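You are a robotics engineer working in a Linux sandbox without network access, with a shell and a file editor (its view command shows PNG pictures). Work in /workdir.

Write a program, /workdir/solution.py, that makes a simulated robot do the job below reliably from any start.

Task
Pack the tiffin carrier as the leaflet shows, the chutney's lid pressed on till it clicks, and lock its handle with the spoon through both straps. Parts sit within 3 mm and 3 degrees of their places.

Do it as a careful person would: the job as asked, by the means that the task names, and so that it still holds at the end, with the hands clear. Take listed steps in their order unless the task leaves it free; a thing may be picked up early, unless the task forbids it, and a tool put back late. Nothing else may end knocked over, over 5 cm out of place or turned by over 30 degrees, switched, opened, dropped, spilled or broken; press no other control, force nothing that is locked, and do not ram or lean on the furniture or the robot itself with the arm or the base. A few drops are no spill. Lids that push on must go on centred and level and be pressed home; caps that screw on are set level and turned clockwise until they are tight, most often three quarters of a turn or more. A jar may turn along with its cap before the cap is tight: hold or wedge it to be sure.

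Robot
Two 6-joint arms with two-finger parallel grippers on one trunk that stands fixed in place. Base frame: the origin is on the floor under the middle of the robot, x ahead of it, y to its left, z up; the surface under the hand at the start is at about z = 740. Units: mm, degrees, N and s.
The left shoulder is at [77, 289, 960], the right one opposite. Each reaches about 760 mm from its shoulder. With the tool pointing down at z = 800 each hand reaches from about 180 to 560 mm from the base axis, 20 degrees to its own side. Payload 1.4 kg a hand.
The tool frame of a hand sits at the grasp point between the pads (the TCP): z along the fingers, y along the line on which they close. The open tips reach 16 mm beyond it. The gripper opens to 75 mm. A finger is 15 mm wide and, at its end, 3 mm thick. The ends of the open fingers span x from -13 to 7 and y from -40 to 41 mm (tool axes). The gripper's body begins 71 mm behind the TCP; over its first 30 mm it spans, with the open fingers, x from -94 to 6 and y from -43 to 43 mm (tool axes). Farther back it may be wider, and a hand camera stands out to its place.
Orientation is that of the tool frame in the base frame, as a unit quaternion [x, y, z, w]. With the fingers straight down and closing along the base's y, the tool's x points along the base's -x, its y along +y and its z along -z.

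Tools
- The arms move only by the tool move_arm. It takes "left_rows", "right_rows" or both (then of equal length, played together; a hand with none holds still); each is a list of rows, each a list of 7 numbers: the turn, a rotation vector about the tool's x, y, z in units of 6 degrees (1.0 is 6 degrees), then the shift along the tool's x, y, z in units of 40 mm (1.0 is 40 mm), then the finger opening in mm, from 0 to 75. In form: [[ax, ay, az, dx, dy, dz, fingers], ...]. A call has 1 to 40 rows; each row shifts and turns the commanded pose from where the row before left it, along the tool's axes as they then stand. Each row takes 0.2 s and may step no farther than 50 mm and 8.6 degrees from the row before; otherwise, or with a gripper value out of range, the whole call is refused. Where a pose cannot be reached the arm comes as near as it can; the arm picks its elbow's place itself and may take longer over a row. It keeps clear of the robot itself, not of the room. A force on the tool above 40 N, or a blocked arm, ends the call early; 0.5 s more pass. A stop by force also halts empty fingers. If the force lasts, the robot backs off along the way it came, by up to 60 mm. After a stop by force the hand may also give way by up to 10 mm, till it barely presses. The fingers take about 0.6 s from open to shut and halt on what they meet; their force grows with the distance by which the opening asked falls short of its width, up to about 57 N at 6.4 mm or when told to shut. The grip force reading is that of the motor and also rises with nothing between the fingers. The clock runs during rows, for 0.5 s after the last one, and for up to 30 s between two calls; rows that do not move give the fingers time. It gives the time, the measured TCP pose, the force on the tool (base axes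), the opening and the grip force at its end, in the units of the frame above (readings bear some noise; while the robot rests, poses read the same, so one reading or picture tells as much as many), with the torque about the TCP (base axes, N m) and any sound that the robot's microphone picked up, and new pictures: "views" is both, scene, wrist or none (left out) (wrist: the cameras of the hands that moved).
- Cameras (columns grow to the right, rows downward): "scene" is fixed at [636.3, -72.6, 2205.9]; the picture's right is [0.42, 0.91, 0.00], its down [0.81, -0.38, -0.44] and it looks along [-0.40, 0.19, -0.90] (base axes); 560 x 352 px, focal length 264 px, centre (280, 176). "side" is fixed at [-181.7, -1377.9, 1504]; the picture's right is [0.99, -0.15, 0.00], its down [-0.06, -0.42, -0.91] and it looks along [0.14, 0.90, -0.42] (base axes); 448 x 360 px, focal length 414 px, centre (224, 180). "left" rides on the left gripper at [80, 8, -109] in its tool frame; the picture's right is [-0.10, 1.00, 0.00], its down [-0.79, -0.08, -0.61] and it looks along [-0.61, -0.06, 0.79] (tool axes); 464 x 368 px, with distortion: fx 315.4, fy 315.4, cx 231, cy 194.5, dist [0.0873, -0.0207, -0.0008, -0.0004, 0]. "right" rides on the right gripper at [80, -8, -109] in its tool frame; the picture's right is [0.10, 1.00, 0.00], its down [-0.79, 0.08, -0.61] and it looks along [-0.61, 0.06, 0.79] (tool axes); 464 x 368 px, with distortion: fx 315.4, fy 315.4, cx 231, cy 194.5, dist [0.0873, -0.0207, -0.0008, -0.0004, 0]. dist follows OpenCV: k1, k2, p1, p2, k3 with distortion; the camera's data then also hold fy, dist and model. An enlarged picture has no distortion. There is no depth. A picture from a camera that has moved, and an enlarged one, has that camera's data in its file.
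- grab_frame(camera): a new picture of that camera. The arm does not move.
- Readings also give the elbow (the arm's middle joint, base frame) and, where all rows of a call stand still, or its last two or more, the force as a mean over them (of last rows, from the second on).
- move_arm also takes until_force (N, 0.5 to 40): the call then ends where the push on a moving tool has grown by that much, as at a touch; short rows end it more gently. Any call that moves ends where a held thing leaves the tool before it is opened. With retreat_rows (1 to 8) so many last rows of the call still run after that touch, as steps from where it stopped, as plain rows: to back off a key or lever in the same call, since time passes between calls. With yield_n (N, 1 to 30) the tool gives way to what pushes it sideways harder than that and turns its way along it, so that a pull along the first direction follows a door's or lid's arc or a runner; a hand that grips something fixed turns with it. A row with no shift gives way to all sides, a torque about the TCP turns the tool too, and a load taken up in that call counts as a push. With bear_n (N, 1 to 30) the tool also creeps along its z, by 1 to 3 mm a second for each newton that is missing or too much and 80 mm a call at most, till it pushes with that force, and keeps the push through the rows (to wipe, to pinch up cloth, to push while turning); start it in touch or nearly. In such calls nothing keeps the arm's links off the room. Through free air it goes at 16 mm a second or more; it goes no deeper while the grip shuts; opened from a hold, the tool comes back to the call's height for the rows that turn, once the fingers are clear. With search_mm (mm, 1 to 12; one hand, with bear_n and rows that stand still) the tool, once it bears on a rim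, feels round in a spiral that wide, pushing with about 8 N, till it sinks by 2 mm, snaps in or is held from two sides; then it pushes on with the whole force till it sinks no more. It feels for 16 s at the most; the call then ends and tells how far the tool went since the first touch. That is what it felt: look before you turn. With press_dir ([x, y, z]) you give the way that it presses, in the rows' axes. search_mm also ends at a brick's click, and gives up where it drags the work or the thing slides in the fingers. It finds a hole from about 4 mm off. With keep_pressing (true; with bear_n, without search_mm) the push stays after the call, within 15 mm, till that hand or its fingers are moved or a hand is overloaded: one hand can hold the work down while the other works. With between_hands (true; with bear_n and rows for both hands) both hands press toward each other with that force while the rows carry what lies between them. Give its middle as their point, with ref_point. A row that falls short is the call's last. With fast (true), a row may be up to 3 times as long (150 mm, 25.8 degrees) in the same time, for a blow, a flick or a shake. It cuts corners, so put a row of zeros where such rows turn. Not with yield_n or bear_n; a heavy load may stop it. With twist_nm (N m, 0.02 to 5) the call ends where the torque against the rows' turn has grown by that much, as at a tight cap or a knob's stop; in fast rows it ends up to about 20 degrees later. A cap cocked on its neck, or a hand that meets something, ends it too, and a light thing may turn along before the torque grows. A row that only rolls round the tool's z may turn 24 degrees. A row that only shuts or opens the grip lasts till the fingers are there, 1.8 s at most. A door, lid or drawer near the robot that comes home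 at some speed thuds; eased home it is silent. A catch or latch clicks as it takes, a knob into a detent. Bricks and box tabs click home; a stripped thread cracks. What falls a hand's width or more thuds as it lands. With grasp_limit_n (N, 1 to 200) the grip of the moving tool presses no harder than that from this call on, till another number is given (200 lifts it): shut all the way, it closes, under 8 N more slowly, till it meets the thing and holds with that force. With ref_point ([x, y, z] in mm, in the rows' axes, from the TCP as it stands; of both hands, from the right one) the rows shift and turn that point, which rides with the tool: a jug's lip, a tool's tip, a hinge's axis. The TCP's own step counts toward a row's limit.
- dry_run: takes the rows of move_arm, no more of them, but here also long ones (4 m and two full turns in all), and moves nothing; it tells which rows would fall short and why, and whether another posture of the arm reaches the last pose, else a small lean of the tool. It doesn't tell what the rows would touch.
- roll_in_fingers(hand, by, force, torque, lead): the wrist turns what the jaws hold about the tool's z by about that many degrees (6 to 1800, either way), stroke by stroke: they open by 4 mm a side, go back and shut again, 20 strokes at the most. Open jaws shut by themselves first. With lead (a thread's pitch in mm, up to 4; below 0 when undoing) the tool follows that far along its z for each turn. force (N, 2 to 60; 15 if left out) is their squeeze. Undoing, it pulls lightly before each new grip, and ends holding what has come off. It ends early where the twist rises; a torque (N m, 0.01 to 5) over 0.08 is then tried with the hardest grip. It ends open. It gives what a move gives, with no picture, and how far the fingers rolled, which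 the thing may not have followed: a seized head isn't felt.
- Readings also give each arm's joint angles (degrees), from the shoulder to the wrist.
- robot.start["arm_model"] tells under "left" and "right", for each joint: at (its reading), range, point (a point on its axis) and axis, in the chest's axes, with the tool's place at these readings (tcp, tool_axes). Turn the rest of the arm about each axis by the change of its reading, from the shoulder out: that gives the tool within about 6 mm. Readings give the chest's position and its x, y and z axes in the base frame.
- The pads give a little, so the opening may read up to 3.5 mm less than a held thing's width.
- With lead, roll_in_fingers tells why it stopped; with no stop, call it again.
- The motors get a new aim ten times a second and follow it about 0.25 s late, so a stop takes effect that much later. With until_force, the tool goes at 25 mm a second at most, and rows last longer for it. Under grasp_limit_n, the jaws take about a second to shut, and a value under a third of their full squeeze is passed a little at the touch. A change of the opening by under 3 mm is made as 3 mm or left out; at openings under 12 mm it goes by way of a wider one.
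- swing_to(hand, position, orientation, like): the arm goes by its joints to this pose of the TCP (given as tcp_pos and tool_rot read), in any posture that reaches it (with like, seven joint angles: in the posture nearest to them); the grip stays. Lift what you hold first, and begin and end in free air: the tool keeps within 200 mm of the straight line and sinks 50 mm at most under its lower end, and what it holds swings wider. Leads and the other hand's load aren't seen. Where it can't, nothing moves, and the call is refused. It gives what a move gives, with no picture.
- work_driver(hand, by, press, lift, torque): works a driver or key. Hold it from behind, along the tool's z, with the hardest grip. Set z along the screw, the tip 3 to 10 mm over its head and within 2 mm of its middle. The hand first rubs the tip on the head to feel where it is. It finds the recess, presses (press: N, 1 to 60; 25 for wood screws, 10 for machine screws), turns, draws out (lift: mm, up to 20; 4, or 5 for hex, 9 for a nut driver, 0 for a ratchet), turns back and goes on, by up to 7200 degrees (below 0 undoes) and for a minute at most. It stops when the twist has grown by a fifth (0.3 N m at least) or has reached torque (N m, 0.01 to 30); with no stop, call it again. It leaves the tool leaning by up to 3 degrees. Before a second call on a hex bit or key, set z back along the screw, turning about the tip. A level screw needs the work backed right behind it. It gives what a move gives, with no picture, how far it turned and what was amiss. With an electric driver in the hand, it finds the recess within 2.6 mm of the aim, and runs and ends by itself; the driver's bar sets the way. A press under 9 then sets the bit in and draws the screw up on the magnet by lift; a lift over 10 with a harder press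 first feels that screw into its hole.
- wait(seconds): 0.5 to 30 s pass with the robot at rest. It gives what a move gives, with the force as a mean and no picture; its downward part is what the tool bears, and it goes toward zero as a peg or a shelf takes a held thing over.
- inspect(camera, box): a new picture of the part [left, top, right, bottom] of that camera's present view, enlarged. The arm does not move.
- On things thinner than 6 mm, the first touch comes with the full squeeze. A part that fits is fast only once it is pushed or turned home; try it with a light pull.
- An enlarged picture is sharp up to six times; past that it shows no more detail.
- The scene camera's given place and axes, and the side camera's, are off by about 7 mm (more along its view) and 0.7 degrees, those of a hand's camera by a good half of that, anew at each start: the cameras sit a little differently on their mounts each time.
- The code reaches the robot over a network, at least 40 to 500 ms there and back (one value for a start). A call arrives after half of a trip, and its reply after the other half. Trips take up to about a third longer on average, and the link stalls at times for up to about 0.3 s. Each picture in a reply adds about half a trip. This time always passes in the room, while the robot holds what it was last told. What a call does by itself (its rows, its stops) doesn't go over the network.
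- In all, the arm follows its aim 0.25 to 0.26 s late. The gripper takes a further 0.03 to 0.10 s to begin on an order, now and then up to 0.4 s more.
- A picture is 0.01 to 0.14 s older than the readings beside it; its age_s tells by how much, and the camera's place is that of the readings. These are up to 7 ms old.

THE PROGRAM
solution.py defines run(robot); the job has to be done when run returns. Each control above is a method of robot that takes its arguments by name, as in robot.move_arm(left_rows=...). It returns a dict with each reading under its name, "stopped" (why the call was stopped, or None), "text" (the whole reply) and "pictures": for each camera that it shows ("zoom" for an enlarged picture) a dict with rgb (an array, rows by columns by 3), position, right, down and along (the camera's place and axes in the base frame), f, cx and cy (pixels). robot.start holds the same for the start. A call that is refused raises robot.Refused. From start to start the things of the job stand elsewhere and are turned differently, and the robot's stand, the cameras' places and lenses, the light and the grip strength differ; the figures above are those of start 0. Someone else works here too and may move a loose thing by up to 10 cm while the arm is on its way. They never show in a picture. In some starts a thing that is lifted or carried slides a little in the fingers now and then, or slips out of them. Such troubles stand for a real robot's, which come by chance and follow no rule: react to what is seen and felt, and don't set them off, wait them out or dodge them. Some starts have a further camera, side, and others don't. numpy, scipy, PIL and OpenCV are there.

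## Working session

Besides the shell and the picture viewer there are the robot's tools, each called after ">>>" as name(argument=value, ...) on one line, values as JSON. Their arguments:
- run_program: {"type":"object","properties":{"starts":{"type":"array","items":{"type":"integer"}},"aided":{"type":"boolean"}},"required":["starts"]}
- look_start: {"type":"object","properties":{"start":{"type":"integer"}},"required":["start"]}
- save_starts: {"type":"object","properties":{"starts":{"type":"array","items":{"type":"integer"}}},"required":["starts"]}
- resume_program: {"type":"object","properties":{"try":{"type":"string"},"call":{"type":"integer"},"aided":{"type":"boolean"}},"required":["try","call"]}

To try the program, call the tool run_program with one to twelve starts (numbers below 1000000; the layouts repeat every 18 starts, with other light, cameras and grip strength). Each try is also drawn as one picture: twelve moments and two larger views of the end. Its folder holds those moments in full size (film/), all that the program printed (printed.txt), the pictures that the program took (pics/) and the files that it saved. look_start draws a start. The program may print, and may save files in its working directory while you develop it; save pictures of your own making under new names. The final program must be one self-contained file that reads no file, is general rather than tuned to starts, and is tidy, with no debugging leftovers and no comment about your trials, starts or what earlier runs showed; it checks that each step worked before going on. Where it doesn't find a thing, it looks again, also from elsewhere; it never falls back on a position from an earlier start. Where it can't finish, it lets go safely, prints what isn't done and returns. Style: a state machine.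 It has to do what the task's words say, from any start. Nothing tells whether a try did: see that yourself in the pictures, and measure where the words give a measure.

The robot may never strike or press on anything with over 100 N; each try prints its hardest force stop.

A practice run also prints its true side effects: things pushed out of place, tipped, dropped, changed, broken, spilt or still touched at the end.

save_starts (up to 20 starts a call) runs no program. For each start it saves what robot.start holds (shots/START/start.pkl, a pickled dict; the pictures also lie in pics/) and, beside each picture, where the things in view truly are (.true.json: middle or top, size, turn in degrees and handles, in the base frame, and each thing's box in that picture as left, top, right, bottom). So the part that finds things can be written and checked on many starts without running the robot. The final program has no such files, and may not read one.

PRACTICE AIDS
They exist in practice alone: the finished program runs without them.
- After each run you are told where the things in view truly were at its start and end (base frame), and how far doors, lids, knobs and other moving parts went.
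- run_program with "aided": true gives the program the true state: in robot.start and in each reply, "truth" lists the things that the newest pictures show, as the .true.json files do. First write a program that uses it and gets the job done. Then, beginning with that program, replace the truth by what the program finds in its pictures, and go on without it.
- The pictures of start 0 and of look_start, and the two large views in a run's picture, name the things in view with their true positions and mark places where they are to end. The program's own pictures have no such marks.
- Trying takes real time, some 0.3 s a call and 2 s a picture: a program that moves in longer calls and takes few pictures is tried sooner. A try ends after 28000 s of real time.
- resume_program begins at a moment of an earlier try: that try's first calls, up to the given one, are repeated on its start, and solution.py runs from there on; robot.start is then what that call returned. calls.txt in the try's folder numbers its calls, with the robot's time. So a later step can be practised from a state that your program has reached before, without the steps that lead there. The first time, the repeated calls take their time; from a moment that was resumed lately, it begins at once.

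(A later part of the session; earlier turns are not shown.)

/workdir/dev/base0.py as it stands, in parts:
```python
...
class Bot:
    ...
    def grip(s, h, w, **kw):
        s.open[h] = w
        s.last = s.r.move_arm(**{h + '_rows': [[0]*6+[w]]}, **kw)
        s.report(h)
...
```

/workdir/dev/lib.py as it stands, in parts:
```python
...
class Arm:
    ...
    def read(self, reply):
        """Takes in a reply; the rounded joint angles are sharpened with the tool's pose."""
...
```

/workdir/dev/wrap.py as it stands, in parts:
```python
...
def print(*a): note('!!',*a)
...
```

>>> run_program(starts=[0,1,2,4,5,9], aided=true)

```text
start 0: the program ran to its end; ended at 1697 s after 1126 calls; force stops 0; side effects: tf paddu1 broken; tf paddu2 broken; tf paddu3 broken; picture: runs/050_start0/film.png
truly, at the start (base frame, mm): carrier frame middle [400.0, 45.0, 824.0], turned -77.0 degrees; tiffin tin middle [242.0, 222.0, 763.0], turned 77.0 degrees; tiffin tin middle [258.0, 403.0, 763.0], turned 105.0 degrees; tiffin tin middle [424.0, 420.0, 763.0], turned 96.0 degrees; shallow tiffin lid middle [396.0, 254.0, 748.0], turned 90.0 degrees; fried paddu dumpling middle [223.0, -103.0, 757.0], turned -90.0 degrees; fried paddu dumpling middle [301.0, -208.0, 757.0], turned -8.0 degrees; fried paddu dumpling middle [393.0, -349.0, 753.0], turned -135.0 degrees; fried paddu dumpling middle [550.0, -273.0, 753.0], turned 15.0 degrees; small idli middle [297.0, -79.0, 754.0], turned 14.0 degrees; small idli middle [204.0, -273.0, 754.0], turned 3.0 degrees; small idli middle [391.0, -93.0, 754.0], turned -115.0 degrees; boondi laddu middle [376.0, -195.0, 759.0], turned 169.0 degrees; boondi laddu middle [503.0, -190.0, 755.0], turned 53.0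 degrees; chutney cup middle [225.0, 79.0, 754.0], turned 62.0 degrees; carrier handle middle [558.0, 207.0, 763.0], turned 84.0 degrees
truly, at the end (base frame, mm): carrier frame middle [400.0, 45.0, 824.0], turned -77.0 degrees; tiffin tin middle [242.0, 222.0, 763.0], turned 77.0 degrees; tiffin tin middle [258.0, 403.0, 763.0], turned 105.0 degrees; tiffin tin middle [424.0, 420.0, 763.0], turned 96.0 degrees; shallow tiffin lid middle [396.0, 254.0, 748.0], turned 90.0 degrees; fried paddu dumpling middle [223.0, -102.0, 757.0], turned -96.0 degrees; fried paddu dumpling middle [302.0, -207.0, 757.0], turned -10.0 degrees; fried paddu dumpling middle [395.0, -348.0, 753.0], turned -140.0 degrees; fried paddu dumpling middle [550.0, -277.0, 753.0], turned 13.0 degrees; small idli middle [297.0, -79.0, 754.0], turned 14.0 degrees; small idli middle [204.0, -273.0, 754.0], turned 3.0 degrees; small idli middle [391.0, -93.0, 754.0], turned -115.0 degrees; boondi laddu middle [376.0, -195.0, 759.0], turned 169.0 degrees; boondi laddu middle [503.0, -190.0, 755.0], turned 53.0 degrees; chutney cup middle [225.0, 79.0, 754.0], turned 62.0 degrees; carrier handle middle [558.0, 207.0, 763.0], turned 84.0 degrees

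start 1: the program ran to its end; ended at 1484 s after 681 calls; force stops 0; side effects: tf paddu1 broken; picture: runs/050_start1/film.png
truly, at the start (base frame, mm): carrier frame middle [403.0, 57.0, 824.0], turned -94.0 degrees; tiffin tin middle [276.0, 221.0, 763.0], turned 93.0 degrees; tiffin tin middle [285.0, 391.0, 763.0], turned 83.0 degrees; tiffin tin middle [464.0, 420.0, 763.0], turned -94.0 degrees; shallow tiffin lid middle [511.0, 246.0, 748.0], turned 90.0 degrees; fried paddu dumpling middle [330.0, -106.0, 757.0], turned -128.0 degrees; fried paddu dumpling middle [401.0, -85.0, 757.0], turned -98.0 degrees; fried paddu dumpling middle [279.0, -180.0, 757.0], turned 64.0 degrees; fried paddu dumpling middle [436.0, -346.0, 753.0], turned 21.0 degrees; small idli middle [624.0, -321.0, 750.0], turned 172.0 degrees; small idli middle [359.0, -193.0, 754.0], turned 93.0 degrees; small idli middle [565.0, 130.0, 750.0], turned -108.0 degrees; boondi laddu middle [429.0, -176.0, 759.0], turned 173.0 degrees; boondi laddu middle [304.0, -257.0, 759.0], turned -161.0 degrees; chutney cup middle [236.0, 73.0, 754.0], turned 94.0 degrees; carrier handle middle [644.0, 377.0, 763.0], turned -108.0 degrees
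truly, at the end (base frame, mm): carrier frame middle [403.0, 57.0, 824.0], turned -94.0 degrees; tiffin tin middle [276.0, 221.0, 763.0], turned 93.0 degrees; tiffin tin middle [285.0, 391.0, 763.0], turned 83.0 degrees; tiffin tin middle [464.0, 420.0, 763.0], turned -94.0 degrees; shallow tiffin lid middle [511.0, 246.0, 748.0], turned 90.0 degrees; fried paddu dumpling middle [331.0, -106.0, 757.0], turned -128.0 degrees; fried paddu dumpling middle [402.0, -85.0, 757.0], turned -95.0 degrees; fried paddu dumpling middle [319.0, -156.0, 757.0], turned 65.0 degrees; fried paddu dumpling middle [436.0, -346.0, 753.0], turned 22.0 degrees; small idli middle [624.0, -321.0, 750.0], turned 172.0 degrees; small idli middle [359.0, -193.0, 754.0], turned 93.0 degrees; small idli middle [565.0, 130.0, 750.0], turned -108.0 degrees; boondi laddu middle [429.0, -176.0, 759.0], turned 173.0 degrees; boondi laddu middle [304.0, -257.0, 759.0], turned -161.0 degrees; chutney cup middle [236.0, 73.0, 754.0], turned 94.0 degrees; carrier handle middle [644.0, 377.0, 763.0], turned -108.0 degrees

start 2: the program ran to its end; ended at 2228 s after 1072 calls; force stops 0; side effects: tf paddu3 broken; picture: runs/050_start2/film.png
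truly, at the start (base frame, mm): carrier frame middle [418.0, -36.0, 824.0], turned -81.0 degrees; tiffin tin middle [267.0, 91.0, 763.0], turned 89.0 degrees; tiffin tin middle [321.0, 259.0, 763.0], turned 89.0 degrees; tiffin tin middle [479.0, 343.0, 763.0], turned 102.0 degrees; shallow tiffin lid middle [467.0, 123.0, 748.0], turned 90.0 degrees; fried paddu dumpling middle [272.0, -202.0, 757.0], turned -85.0 degrees; fried paddu dumpling middle [334.0, -188.0, 757.0], turned 9.0 degrees; fried paddu dumpling middle [318.0, -378.0, 757.0], turned -56.0 degrees; fried paddu dumpling middle [554.0, -146.0, 753.0], turned 88.0 degrees; small idli middle [648.0, -335.0, 750.0], turned -122.0 degrees; small idli middle [340.0, -290.0, 754.0], turned -105.0 degrees; small idli middle [467.0, -180.0, 754.0], turned 172.0 degrees; boondi laddu middle [432.0, -282.0, 759.0], turned 174.0 degrees; boondi laddu middle [421.0, -410.0, 759.0], turned 68.0 degrees; chutney cup middle [299.0, -95.0, 754.0], turned 76.0 degrees; carrier handle middle [575.0, 168.0, 763.0], turned -93.0 degrees
truly, at the end (base frame, mm): carrier frame middle [418.0, -36.0, 824.0], turned -81.0 degrees; tiffin tin middle [267.0, 91.0, 763.0], turned 89.0 degrees; tiffin tin middle [321.0, 259.0, 763.0], turned 89.0 degrees; tiffin tin middle [479.0, 343.0, 763.0], turned 102.0 degrees; shallow tiffin lid middle [467.0, 123.0, 748.0], turned 90.0 degrees; fried paddu dumpling middle [273.0, -201.0, 757.0], turned -80.0 degrees; fried paddu dumpling middle [336.0, -187.0, 757.0], turned 13.0 degrees; fried paddu dumpling middle [319.0, -377.0, 757.0], turned -51.0 degrees; fried paddu dumpling middle [555.0, -145.0, 753.0], turned 95.0 degrees; small idli middle [648.0, -335.0, 750.0],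 turned -122.0 degrees; small idli middle [340.0, -290.0, 754.0], turned -105.0 degrees; small idli middle [467.0, -180.0, 754.0], turned 172.0 degrees; boondi laddu middle [432.0, -282.0, 759.0], turned 174.0 degrees; boondi laddu middle [421.0, -410.0, 759.0], turned 68.0 degrees; chutney cup middle [299.0, -95.0, 754.0], turned 76.0 degrees; carrier handle middle [575.0, 168.0, 763.0], turned -93.0 degrees

start 4: the program ran to its end; ended at 1152 s after 881 calls; force stops 0; side effects: tf paddu0 broken; tf paddu1 broken; tf paddu2 broken; picture: runs/050_start4/film.png
truly, at the start (base frame, mm): carrier frame middle [466.0, 66.0, 824.0], turned -92.0 degrees; tiffin tin middle [351.0, 227.0, 763.0], turned 95.0 degrees; tiffin tin middle [341.0, 396.0, 763.0], turned 100.0 degrees; tiffin tin middle [508.0, 407.0, 763.0], turned 79.0 degrees; shallow tiffin lid middle [521.0, 228.0, 748.0], turned 96.0 degrees; fried paddu dumpling middle [340.0, -53.0, 755.0], turned -58.0 degrees; fried paddu dumpling middle [508.0, -262.0, 757.0], turned 59.0 degrees; fried paddu dumpling middle [328.0, -300.0, 757.0], turned -14.0 degrees; fried paddu dumpling middle [412.0, -64.0, 757.0], turned 44.0 degrees; small idli middle [423.0, -252.0, 754.0], turned 85.0 degrees; small idli middle [401.0, -320.0, 754.0], turned -83.0 degrees; small idli middle [487.0, -110.0, 754.0], turned 138.0 degrees; boondi laddu middle [489.0, -190.0, 759.0], turned 175.0 degrees; boondi laddu middle [598.0, -298.0, 755.0], turned 101.0 degrees; chutney cup middle [637.0, 7.0, 754.0], turned 81.0 degrees; carrier handle middle [646.0, 257.0, 763.0], turned 83.0 degrees
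truly, at the end (base frame, mm): carrier frame middle [466.0, 66.0, 824.0], turned -92.0 degrees; tiffin tin middle [351.0, 227.0, 763.0], turned 95.0 degrees; tiffin tin middle [341.0, 396.0, 763.0], turned 100.0 degrees; tiffin tin middle [508.0, 407.0, 763.0], turned 79.0 degrees; shallow tiffin lid middle [521.0, 228.0, 748.0], turned 96.0 degrees; fried paddu dumpling middle [340.0, -54.0, 755.0], turned -57.0 degrees; fried paddu dumpling middle [509.0, -263.0, 757.0], turned 63.0 degrees; fried paddu dumpling middle [329.0, -299.0, 757.0], turned -19.0 degrees; fried paddu dumpling middle [412.0, -64.0, 757.0], turned 44.0 degrees; small idli middle [423.0, -252.0, 754.0], turned 85.0 degrees; small idli middle [401.0, -320.0, 754.0], turned -83.0 degrees; small idli middle [487.0, -110.0, 754.0], turned 138.0 degrees; boondi laddu middle [489.0, -190.0, 759.0], turned 175.0 degrees; boondi laddu middle [598.0, -298.0, 755.0], turned 101.0 degrees; chutney cup middle [637.0, 7.0, 754.0], turned 81.0 degrees; carrier handle middle [646.0, 257.0, 763.0], turned 83.0 degrees

start 5: the program ran to its end; ended at 2009 s after 932 calls; force stops 0; side effects: tf paddu0 broken; tf paddu2 broken; tf paddu3 broken; picture: runs/050_start5/film.png
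truly, at the start (base frame, mm): carrier frame middle [441.0, -73.0, 824.0], turned -77.0 degrees; tiffin tin middle [278.0, 93.0, 763.0], turned 92.0 degrees; tiffin tin middle [300.0, 290.0, 763.0], turned 92.0 degrees; tiffin tin middle [633.0, 309.0, 763.0], turned -92.0 degrees; shallow tiffin lid middle [454.0, 159.0, 748.0], turned 82.0 degrees; fried paddu dumpling middle [305.0, -185.0, 757.0], turned 57.0 degrees; fried paddu dumpling middle [303.0, -422.0, 757.0], turned 45.0 degrees; fried paddu dumpling middle [373.0, -446.0, 753.0], turned 80.0 degrees; fried paddu dumpling middle [579.0, -5.0, 753.0], turned 32.0 degrees; small idli middle [373.0, -300.0, 754.0], turned 63.0 degrees; small idli middle [508.0, -357.0, 753.0], turned -83.0 degrees; small idli middle [374.0, -224.0, 754.0], turned 160.0 degrees; boondi laddu middle [668.0, -337.0, 755.0], turned -45.0 degrees; boondi laddu middle [569.0, -402.0, 755.0], turned 21.0 degrees; chutney cup middle [293.0, -17.0, 754.0], turned 103.0 degrees; carrier handle middle [577.0, 136.0, 763.0], turned -107.0 degrees
truly, at the end (base frame, mm): carrier frame middle [441.0, -73.0, 824.0], turned -77.0 degrees; tiffin tin middle [278.0, 93.0, 763.0], turned 92.0 degrees; tiffin tin middle [300.0, 290.0, 763.0], turned 92.0 degrees; tiffin tin middle [633.0, 309.0, 763.0], turned -92.0 degrees; shallow tiffin lid middle [454.0, 159.0, 748.0], turned 82.0 degrees; fried paddu dumpling middle [305.0, -185.0, 757.0], turned 60.0 degrees; fried paddu dumpling middle [303.0, -420.0, 757.0], turned 40.0 degrees; fried paddu dumpling middle [375.0, -448.0, 753.0], turned 88.0 degrees; fried paddu dumpling middle [580.0, -5.0, 753.0], turned 31.0 degrees; small idli middle [373.0, -300.0, 754.0], turned 63.0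 degrees; small idli middle [512.0, -357.0, 752.0], turned -86.0 degrees; small idli middle [374.0, -224.0, 754.0], turned 160.0 degrees; boondi laddu middle [668.0, -337.0, 755.0], turned -45.0 degrees; boondi laddu middle [569.0, -402.0, 755.0], turned 21.0 degrees; chutney cup middle [293.0, -17.0, 754.0], turned 103.0 degrees; carrier handle middle [577.0, 136.0, 763.0], turned -107.0 degrees

start 9: the program ran to its end; ended at 2456 s after 1072 calls; force stops 0; side effects: tf paddu0 broken; tf paddu1 broken; tf paddu2 broken; picture: runs/050_start9/film.png
truly, at the start (base frame, mm): carrier frame middle [498.0, -6.0, 824.0], turned 88.0 degrees; tiffin tin middle [286.0, 159.0, 763.0], turned 90.0 degrees; tiffin tin middle [271.0, 311.0, 763.0], turned 88.0 degrees; tiffin tin middle [443.0, 345.0, 763.0], turned 65.0 degrees; shallow tiffin lid middle [454.0, 155.0, 748.0], turned 83.0 degrees; fried paddu dumpling middle [475.0, -271.0, 757.0], turned 145.0 degrees; fried paddu dumpling middle [360.0, -336.0, 757.0], turned -145.0 degrees; fried paddu dumpling middle [282.0, -378.0, 755.0], turned 160.0 degrees; fried paddu dumpling middle [337.0, -115.0, 757.0], turned -172.0 degrees; small idli middle [351.0, -239.0, 754.0], turned 60.0 degrees; small idli middle [653.0, -350.0, 750.0], turned 77.0 degrees; small idli middle [365.0, -24.0, 750.0], turned 62.0 degrees; boondi laddu middle [632.0, -282.0, 755.0], turned 87.0 degrees; boondi laddu middle [427.0, -366.0, 759.0], turned 78.0 degrees; chutney cup middle [274.0, 55.0, 754.0], turned -175.0 degrees; carrier handle middle [563.0, 220.0, 763.0], turned -90.0 degrees
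truly, at the end (base frame, mm): carrier frame middle [498.0, -6.0, 824.0], turned 88.0 degrees; tiffin tin middle [286.0, 159.0, 763.0], turned 90.0 degrees; tiffin tin middle [271.0, 311.0, 763.0], turned 88.0 degrees; tiffin tin middle [443.0, 345.0, 763.0], turned 65.0 degrees; shallow tiffin lid middle [454.0, 155.0, 748.0], turned 83.0 degrees; fried paddu dumpling middle [475.0, -272.0, 757.0], turned 144.0 degrees; fried paddu dumpling middle [360.0, -337.0, 757.0], turned -144.0 degrees; fried paddu dumpling middle [282.0, -377.0, 755.0], turned 152.0 degrees; fried paddu dumpling middle [337.0, -116.0, 757.0], turned -176.0 degrees; small idli middle [351.0, -239.0, 754.0], turned 60.0 degrees; small idli middle [653.0, -350.0, 750.0], turned 77.0 degrees; small idli middle [365.0, -24.0, 750.0], turned 62.0 degrees; boondi laddu middle [632.0, -282.0, 755.0], turned 87.0 degrees; boondi laddu middle [427.0, -366.0, 759.0], turned 78.0 degrees; chutney cup middle [274.0, 55.0, 754.0], turned -175.0 degrees; carrier handle middle [563.0, 220.0, 763.0], turned -90.0 degrees
```

```bash
cd /workdir && cat > dev/gq3.py <<'E'
import glob,re,numpy as np,sys
for d in sorted(glob.glob('/workdir/runs/%s_*'%sys.argv[1])):
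    print('==',d[-7:])
    for blk in open(d+'/grip.txt').read().split('# ')[1:]:
        L=blk.strip().split('\n');print(' *',L[0],end=' ')
        if L[0].startswith('step'):
            for l in L[1:]:
                v=np.array(re.findall(r'([\d.]+)/([\d.]+)',l),float)
                print('| %s w%.1f-%.1f F%.1f>%.1f'%(l[:2],v[:,0].min(),v[:,0].max(),v[:3,1].mean(),v[-3:,1].mean()),end=' ')
            print()
        elif len(L)>1:
            v=np.array(re.findall(r'([\d.]+)/([\d.]+)',L[1]),float).reshape(-1,2,2)
            print('w',np.percentile(v[:,1,0],[0,10,50,90,100]).round(1),'F',np.percentile(v[:,1,1],[0,10,50,90,100]).round(1),'stops',L[1].count('!'),'w0 first/last',(v[:,1,0]+v[:,1,1]/.9)[:6].mean().round(1),(v[:,1,0]+v[:,1,1]/.9)[-6:].mean().round(1))
E
python3 dev/gq3.py 050
```

```text
== _start0
 * step 200 | 36 w34.6-36.5 F1.3>1.7 | 35 w32.8-35.3 F2.9>2.6 | 34 w32.6-34.2 F0.7>1.6 | 33 w31.9-33.3 F2.6>1.7 | 32 w30.8-32.2 F3.5>1.8 | 31 w27.9-31.1 F3.1>2.4 | 30 w29.0-30.2 F3.4>2.6 
 * step 20 | 36 w34.4-36.2 F3.0>2.2 | 35 w33.7-35.5 F2.2>2.6 | 34 w32.2-34.6 F3.5>1.7 
 * step 2 | 36 w30.1-36.4 F2.4>1.2 | 35 w33.8-35.5 F1.1>1.3 | 34 w33.3-34.4 F1.1>0.8 | 33 w31.5-33.7 F2.1>1.9 | 32 w30.4-33.1 F2.9>3.6 | 31 w29.5-32.2 F2.8>2.0 
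 * 26 2 w [31.1 31.6 33.2 35.  36.5] F [1.  1.4 3.1 6.  6.7] stops 0 w0 first/last 37.9 37.4
== _start1
 * 0 2 w [33.8 34.9 35.6 37.2 37.8] F [0.8 1.4 2.8 3.9 5.7] stops 0 w0 first/last 39.0 39.1
 * 0 1 w [33.5 34.6 37.5 38.1 38.8] F [0.3 0.7 1.4 4.1 5.9] stops 0 w0 first/last 39.4 38.7
 * step 200 | 36 w35.6-36.3 F2.6>2.3 | 35 w32.9-35.3 F4.5>4.3 | 34 w32.5-34.4 F1.0>1.1 
== _start2
 * step 2 | 36 w35.0-36.5 F1.5>0.9 | 35 w33.1-35.3 F0.8>1.2 | 34 w27.4-34.2 F6.0>2.4 | 33 w30.4-33.4 F0.9>2.2 | 32 w31.5-32.7 F1.1>1.0 | 31 w28.5-40.7 F1.8>2.2 | 30 w29.3-30.4 F1.6>0.8 
 * 26 2 w [30.8 31.9 33.8 35.3 36.1] F [1.2 1.5 2.7 4.5 5.7] stops 0 w0 first/last 37.9 36.7
 * 0 2 w [31.2 33.1 35.  36.6 36.9] F [1.  1.2 2.8 4.1 6.5] stops 0 w0 first/last 38.5 37.2
 * 0 1 w [33.4 34.6 36.5 37.2 37.6] F [0.3 0.7 1.5 2.9 4.3] stops 0 w0 first/last 38.3 37.9
== _start4
 * step 200 | 36 w33.9-36.4 F0.2>0.4 | 35 w33.2-36.0 F1.6>2.3 | 34 w31.5-34.3 F2.5>1.8 | 33 w32.5-33.2 F2.7>2.2 | 32 w30.8-32.5 F2.6>0.9 
 * step 20 | 36 w35.7-36.0 F2.2>2.1 | 35 w34.6-35.3 F2.0>2.4 | 34 w31.1-34.3 F2.6>1.1 
 * step 2 | 36 w34.6-36.8 F2.3>0.7 | 35 w32.2-35.3 F1.0>1.3 | 34 w32.5-34.3 F1.8>0.8 | 33 w30.1-33.2 F1.3>1.7 | 32 w30.4-32.9 F2.2>0.5 | 31 w28.3-31.5 F1.6>2.1 | 30 w28.3-30.1 F1.4>1.0 
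== _start5
 * 0 2 w [30.4 32.5 33.8 35.2 35.5] F [1.5 1.8 3.2 4.8 6.9] stops 0 w0 first/last 37.7 37.1
 * 0 1 w [28.6 31.9 34.9 36.9 37.4] F [0.4 0.7 1.3 2.6 5.7] stops 0 w0 first/last 38.1 34.3
 * step 200 | 36 w35.2-37.0 F2.7>0.1 | 35 w33.3-35.2 F1.4>2.2 | 34 w31.3-34.2 F2.6>2.9 | 33 w31.2-34.2 F1.0>1.2 
 * step 20 | 36 w35.4-36.1 F1.5>2.1 | 35 w34.4-35.2 F2.1>1.7 | 34 w33.4-34.4 F2.6>1.6 | 33 w31.2-33.1 F1.1>2.2 
== _start9
 * step 2 | 36 w34.0-36.3 F3.0>0.5 | 35 w32.2-35.4 F1.3>1.1 | 34 w31.3-34.5 F2.0>1.3 | 33 w32.0-33.6 F1.1>1.2 | 32 w30.1-32.2 F0.9>1.7 | 31 w25.3-31.5 F8.4>1.3 | 30 w28.8-30.4 F1.3>1.5 
 * 26 2 w [29.  29.8 32.  33.9 35.4] F [0.9 1.6 3.6 6.  6.6] stops 0 w0 first/last 37.6 34.8
 * 0 2 w [27.4 28.5 30.7 33.7 35.6] F [0.7 1.5 3.2 5.6 6.1] stops 0 w0 first/last 37.4 32.9
 * 0 1 w [32.9 34.5 36.6 37.3 38. ] F [0.1 0.4 1.1 2.4 4.3] stops 0 w0 first/last 37.7 37.4
```

```bash
cd /workdir && wc -l src/*.py && cat src/i_plan.py
```

```text
   123 src/a_geometry.py
   131 src/b_shapes.py
    83 src/bb_parts.py
   310 src/c_arm.py
    87 src/d_view.py
   109 src/e_fit.py
   137 src/f_calibrate.py
   166 src/g_find.py
   274 src/h_room.py
   257 src/i_plan.py
   100 src/j_hands.py
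   525 src/k_packer.py
  2302 total
# ----------------------------------------------------------------------------------------------
# Planning how a thing is taken up and put down
# ----------------------------------------------------------------------------------------------

class Grip:
    """The ways in which a shape can be held: the hand's poses on it, each with a cost.

    The point of the thing lies between the pads at one of some spots, the deeper the better: x and z in the
    hand's axes. The openings are those on the way in, while holding and on the way out. slack is how far
    the thing may lie off its pose in the hand's axes. The fingers stay above the floor."""

    def __init__(self, point, spots, width, openings, slack, force=200, headings=(0,), rolls=(0,), roll_cost=1.0, floor=0.5):
        self.approach, self.hold, self.release = openings
        self.width, self.force, self.slack = width, force, slack
        *angles, rank = grid(headings, np.arange(-25, 46, 5), rolls, range(len(spots))).T
        x, z = np.transpose(spots)[:, rank.astype(int)]
        grasps = pose(hand_rotation(*angles), point) @ pose(at=-np.c_[x, 0 * x, z])
        costs = ((angles[1] - 10) / 45) ** 2 + roll_cost * (angles[2] / 20) ** 2 + 0.6 * (z - z.min())
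        free = transform(grasps, finger_corners(self.approach).reshape(-1, 3))[..., 2].min(1) > floor
        self.grasps, self.costs, self.depths = grasps[free], costs[free], z.max() - z[free]

    def close(self, arm):
        arm.fingers(self.hold, self.force)

    def holds(self, arm):
        return self.hold + 0.8 < arm.width < self.width + 2.5


class SoftGrip(Grip):
    """Food is held as deep as the floor lets it, so that it may slide a little."""

    def __init__(self, shape, deepest, openings, rolls, roll_cost):
        spots = [((z - 16) / 3.3, z) for z in np.linspace(deepest, 11, 9)]
        super().__init__(shape.middle, spots, 2 * shape.radius, openings, AS_BALL, rolls=rolls, roll_cost=roll_cost, floor=-0.4)
        kept = np.unique(self.grasps[:, :3, :3], axis=0, return_index=True)[1]
        self.grasps, self.costs, self.depths = self.grasps[kept], self.costs[kept], self.depths[kept]

    def close(self, arm):
        """The fingers would pass a low force limit, so they shut a millimetre further at a time until they
        squeeze lightly. So small a step is only to be had by way of a wider opening."""
        for opening in range(self.hold, self.hold - 5, -1):
            arm.fingers(opening + 4)
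            arm.fingers(opening)
            if arm.squeeze > 2.4:
                break

    def holds(self, arm):
        return arm.squeeze > 0.6 and arm.width < self.width


BY_WALL, ACROSS, AS_BALL = (1.2, 0.3, 1.2, 0.5, 1, 0), (1, 0.2, 1, 0.5, 1.5, 0), (1.2, 0, 1.2, 0, 0, 0)
GRIPS = {
    TIN: Grip((0, 58.6, 39), [(-3.6, 7)], 2.8, (24, 0, 13), BY_WALL, headings=(0, 180)),
    LID: Grip((0, 58.6, 13.5), [(-1.6, 12)], 2.8, (24, 0, 13), BY_WALL, headings=(0, 180)),
    PADDU: SoftGrip(PADDU, 6.5, (51, 35, 42), np.arange(-15, 16, 5), roll_cost=1),
    IDLI: SoftGrip(IDLI, 7.5, (56, 44, 48), np.arange(-8, 9, 4), roll_cost=6),
    LADDU: SoftGrip(LADDU, 7, (46, 33, 37), np.arange(-10, 11, 5), roll_cost=16),
    CUP: Grip((0, 0, 20), [(-3.2, 8)], 44, (58, 34, 51), ACROSS, force=15),
    CAP: Grip((0, 0, 8), [(-1.4, 12.5)], 48, (62, 38, 55), ACROSS, force=12),
    HANDLE: Grip((0, 0, 38), [(-4, 6)], 18, (40, 8, 32), (1, 0.3, 1, 1.5, 1, 0.4), rolls=np.arange(-60, 61, 10), roll_cost=0.15),
    SPOON: Grip((100.5, 0, 2), [(-2.5, 9), (-2, 11)], 28, (44, 18, 38), (1, 0.3, 1, 2, 2, 2),
                headings=(0, 180), rolls=(-4, 0, 4), roll_cost=25, floor=-12),
}
# A spoon that lies too far off to be taken by its bowl is first brought nearer by its shaft.
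RELAY_GRIPS = {**GRIPS, SPOON: Grip((28, 0, 1.5), [(-2, 12)], 8, (20, 0, 18), (1, 0.3, 1, 6, 2, 1), force=15,
                                    headings=(0, 180), rolls=np.arange(-40, 41, 4), roll_cost=0.5, floor=-13)}
SPOON_RESTS = 3.5  # height of the shaft of a spoon that lies on the table
SPOON_FALLS = 5.5  # how much higher it is let go
NO_WAY = -99.0
MOST_BRUSH = 1.8   # how far a finger may push a loose thing aside, where there is no better way


class Move(NamedTuple):
    """A thing's way to a place. The hand's poses lead from free air to the thing and to the place."""
    arm: Arm
    thing: Thing
    grip: Grip
    opening: float
    grasp: np.ndarray
    to_thing: list
    to_place: list
    merit: float


def turned(shape, at, step):
    """The poses in which a shape would look the same."""
    yaws = np.arange(0, 360, step if shape in ROUND else 360 if shape is SPOON else 180)
    return at @ upright(np.zeros(3), yaws)


class Planner:
    """Chooses arm, grasp and heading so that the hand is within reach and clear at both ends."""

    def __init__(self, room):
        self.room, self.failed = room, []

    def merits(self, arm, tools, opening, back, without):
        """How good poses of the hand are, from 0 downward: clear, within reach, and not shutting the other arm in."""
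        flat, merits = tools.reshape(-1, 4, 4), np.full(tools.shape[:-2], NO_WAY)
        q = arm.joints_for(np.array([flat, shift(*back) @ flat]), rounds=2)
        margins = arm.chain.margin(q).min(0)
        tips = transform(flat, finger_corners(opening)[:, 0].reshape(-1, 3))[..., 2].min(1)
        index = np.flatnonzero((margins > 0.5) & (tips > TABLE_Z - 2.5))
        if len(index):
            bulk = hand_points(opening)
            lowest = transform(flat[index], bulk[bulk[:, 2] < -30])[..., 2].min(1) - TABLE_Z
            gaps = np.min([self.room.clearance(flat[index], opening, without), lowest - 10,
                           self.room.elbow_room(arm, q[0, index], opening) - 15], axis=0)
            crowding = np.maximum(0, 230 - length((flat[index, :3, 3] + back - arm.twin.chain.points[0])[:, :2]))
            scraping = np.maximum(0, TABLE_Z - tips[index])
            costs = 12 * np.exp(-gaps / 2.5) + 3 * np.exp(-margins[index] / 2) + crowding / 8 + 0.8 * scraping
            merits.flat[index] = np.where(gaps > -MOST_BRUSH, -costs, NO_WAY)
        for failed in self.failed:
            merits -= 4 * np.exp(-np.sum(((tools - failed) / [0.7, 0.7, 0.7, 25]) ** 2, (-2, -1)))
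        return merits

    def way_out(self, arm, tool, opening, first, without, held=None):
        """Poses that lead from free air to a pose of the hand, ending with a first step backward."""
        raised = shift(*first) @ tool
        needed = min(4.5, self.room.clearance(tool[None], opening, without)[0] - 0.7)
        if self.room.clearance(pose(at=np.outer(np.linspace(0, 1, 13), first)) @ tool, opening, without).min() < needed:
            return None
        homeward = unit((arm.chain.points[0] - tool[:3, 3]) * [1, 1, 0])
        for way in (EZ, -tool[:3, 2], unit(EZ + 0.5 * homeward), unit(EZ + tool[:3, 0]), unit(EZ + 2 * homeward)):
            tools = pose(at=np.outer(np.arange(0, 180, 6), way)) @ raised
            gaps = self.room.clearance(tools, opening, without, held, 20)
            q = arm.joints_for(tools)
            passable = (gaps > needed) & (arm.chain.margin(q) > 0) & (self.room.elbow_room(arm, q, opening, held) > 12)
            gaps = np.minimum(gaps, self.room.clearance(tools, 75, without, most=20))
            free = np.flatnonzero(np.logical_and.accumulate(passable) & (gaps > 16))
            if len(free):
                return [tools[free[0]]] * bool(free[0]) + [raised, tool]
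        return None

    def way_to(self, arm, tools, costs, opening, back, without=None):
        """The merit of the best of some poses of the hand, and the way there, if any."""
        merits = self.merits(arm, tools, opening, back, without) - costs
        held = arm.held and Thing(arm.held.shape, arm.grasp)
        for i in np.argsort(-merits, axis=None)[:30]:
            way = merits.flat[i] > NO_WAY and self.way_out(arm, tools.reshape(-1, 4, 4)[i], opening, back, without, held)
            if way:
                return merits.flat[i], way
        return NO_WAY, None

    def onward(self, arm, place):
        """A way to a place for the thing in a hand, held as it is."""
        shape = arm.held.shape
        tools = self.room.letting_go(shape, place, turned(shape, place, 5) @ inverse(arm.grasp))
        return self.way_to(arm, tools, 0, arm.grip.release, self.room.way_off(shape, place))[1]

    def way_for_either(self, tools, costs, opening, back, thing):
        """The better arm for one of some poses on a thing, and its way there."""
        options = [(*self.way_to(arm, tools, costs, opening, back, thing), arm) for arm in self.room.arms]
        _, way, arm = max(options, key=lambda option: option[0])
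        return arm, way

    def pressing(self, thing):
        """An arm and a way, if any, that bring a corner of the shut fingertips onto the middle of a thing's top."""
        angles = grid(np.arange(0, 360, 10), np.arange(-20, 31, 5))
        corners = np.outer(np.sign(angles[:, 1]), 5 * EX) + FINGER[0, 0] * EZ
        tools = pose(hand_rotation(*angles.T), transform(thing.pose, thing.shape.top * EZ)) @ pose(at=-corners)
        return self.way_for_either(tools, (angles[:, 1] / 20) ** 2, 0, 30 * EZ, thing)

    def nudging(self, thing):
        """A move, if any, that takes hold of a thing in a tin; higher up than usual where there is little room."""
        grip, rises = GRIPS[thing.shape], np.array([1, 3.5])[:, None, None]
        lifts = pose(at=(rises + grip.depths[:, None])[..., None] * EZ)
        tools = lifts @ turned(thing.shape, thing.pose, 10) @ grip.grasps[:, None]
        slant = 1 - unit(transform(tools, self.room.arms[0].mount[:3, 3]) - tools[..., :3, 3])[..., 2]
        arm, way = self.way_for_either(tools, grip.costs[:, None] + 0.6 * rises + 4 * slant, grip.release, LIFT, thing)
        return way and Move(arm, thing, grip, grip.release, inverse(thing.pose) @ way[-1], way, way, 0)

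    def placings(self, arm, things, grip, place, back):
        """Merits and poses of the hand with one of the things at a place, by grasp and heading."""
        shape, gone = things[0].shape, things[0] if len(things) == 1 else None
        tools = self.room.letting_go(shape, place, turned(shape, place, 5) @ grip.grasps[:, None])
        return self.merits(arm, tools, grip.release, back, gone) - grip.costs[:, None], tools

    def takings(self, arm, thing, grip, at, wanted, opening):
        """Merits and poses of the hand on a thing that stands somewhere, for the wanted grasps."""
        tools = turned(thing.shape, at, 10) @ grip.grasps[:, None]
        merits = np.full(tools.shape[:2], NO_WAY)
        merits[wanted] = self.merits(arm, tools[wanted], opening, 60 * EZ, thing)
        return merits, tools

    def move(self, arm, thing, grip, placings, back, snug):
        """The best way for an arm to bring a thing to its place, if any. Snug fingers open no wider than they must."""
        (placing, at_place), opening = placings, grip.release if snug else grip.approach
        taking, at_thing = self.takings(arm, thing, grip, thing.pose, placing.max(1) > NO_WAY, opening + 4 * (not snug))
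        for _ in range(40):
            totals = taking.max(1) + placing.max(1)
            i = totals.argmax()
            if totals[i] <= NO_WAY:
                break
            j, k = taking[i].argmax(), placing[i].argmax()
            backward = 65 * unit(EZ - 2 * at_thing[i, j, :3, 2])
            if self.room.on_carrier(thing.pose):
                backward = self.room.way_off(thing.shape, thing.pose)
            held = Thing(thing.shape, inverse(grip.grasps[i]))
            to_thing = self.way_out(arm, at_thing[i, j], opening, backward, thing, held if snug else None)
            to_place = self.way_out(arm, at_place[i, k], grip.release, back, thing, held)
            if to_thing and to_place:
                return Move(arm, thing, grip, opening, grip.grasps[i], to_thing, to_place, totals[i] - 3 * snug)
            (placing if to_thing else taking)[i, k if to_thing else j] = NO_WAY
        return None

    def best_move(self, things, grip, placings, back):
        moves, roomy = [], max(merits.max() for merits, _ in placings.values()) - 5
        for snug in (True,) if self.room.on_carrier(things[0].pose) else (False, True):
            moves += filter(None, [self.move(arm, thing, grip, placings[arm], back, snug) for arm in placings for thing in things])
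            if any(move.merit > roomy for move in moves):
                break
        return max(moves, key=lambda move: move.merit, default=None)

    def plan(self, things, place, may_relay):
        """A move of one of the things to the place or, where that is much better, to a bare spot
        from which a hand can take it there. Also tells which of the two it is."""
        shape = things[0].shape
        grip, relay_grip, back = GRIPS[shape], RELAY_GRIPS[shape], self.room.way_off(shape, place)
        placings = {arm: self.placings(arm, things, grip, place, back) for arm in self.room.arms}
        direct = self.best_move(things, grip, placings, back)
        best, to_beat = direct, direct.merit + 2 if direct else NO_WAY
        if not may_relay or max(merits.max() for merits, _ in placings.values()) <= to_beat:
            return direct, True
        second = max(placings, key=lambda arm: placings[arm][0].max())
        onward = placings[second][0].max(1)
        for spot in self.relay_spots(things, second):
            resting = shift(z=-SPOON_FALLS * (shape is SPOON)) @ spot
            taking = self.takings(second, things[0], grip, resting, onward > onward.max() - 2, grip.approach + 4)[0]
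            rest = (taking.max(1) + onward).max()
            if rest > to_beat:
                at_spot = {arm: self.placings(arm, things, relay_grip, spot, LIFT) for arm in placings}
                move = self.best_move(things, relay_grip, at_spot, LIFT)
                if move and move.merit + rest > to_beat:
                    best, to_beat = move, move.merit + rest + 1
        return best, best is direct

    def relay_spots(self, things, second):
        """Bare spots that lie well for the arm nearest to the things and for a second arm."""
        shape, (spots, flat) = things[0].shape, self.room.bare
        first = min(self.room.arms, key=lambda arm: min(length(t.middle - arm.chain.points[0]) for t in things))
        free = np.minimum(flat + 12, gap_to(self.room.things, spots + 8 * EZ, 200))
        room = free - (shape.radius if shape in ROUND else 30)
        reaches = [length((spots - arm.chain.points[0])[:, :2]) for arm in (first, second)]
        costs = np.abs(reaches[0] - 400) ** 2 + 1.5 * np.abs(reaches[1] - 360) ** 2 - 200 * np.minimum(room, 60)
        costs[(room < 18) | (edge_risk(spots) > 2)] = np.inf
        for _ in range(10):
            if np.isfinite(costs.min()):
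                spot = spots[costs.argmin()]
                costs[length(spots - spot) < 55] = np.inf
                for yaw in [0] if shape in ROUND else range(0, 360 if shape is SPOON else 180, 30):
                    at = upright(spot + (SPOON_RESTS + SPOON_FALLS) * (shape is SPOON) * EZ, yaw)
                    footprint = transform(at, thinned(shape.skin, 60))[:, None, :2]
                    if (free - length(footprint - spots[:, :2])).max(1).min() > 16:
                        yield at
```

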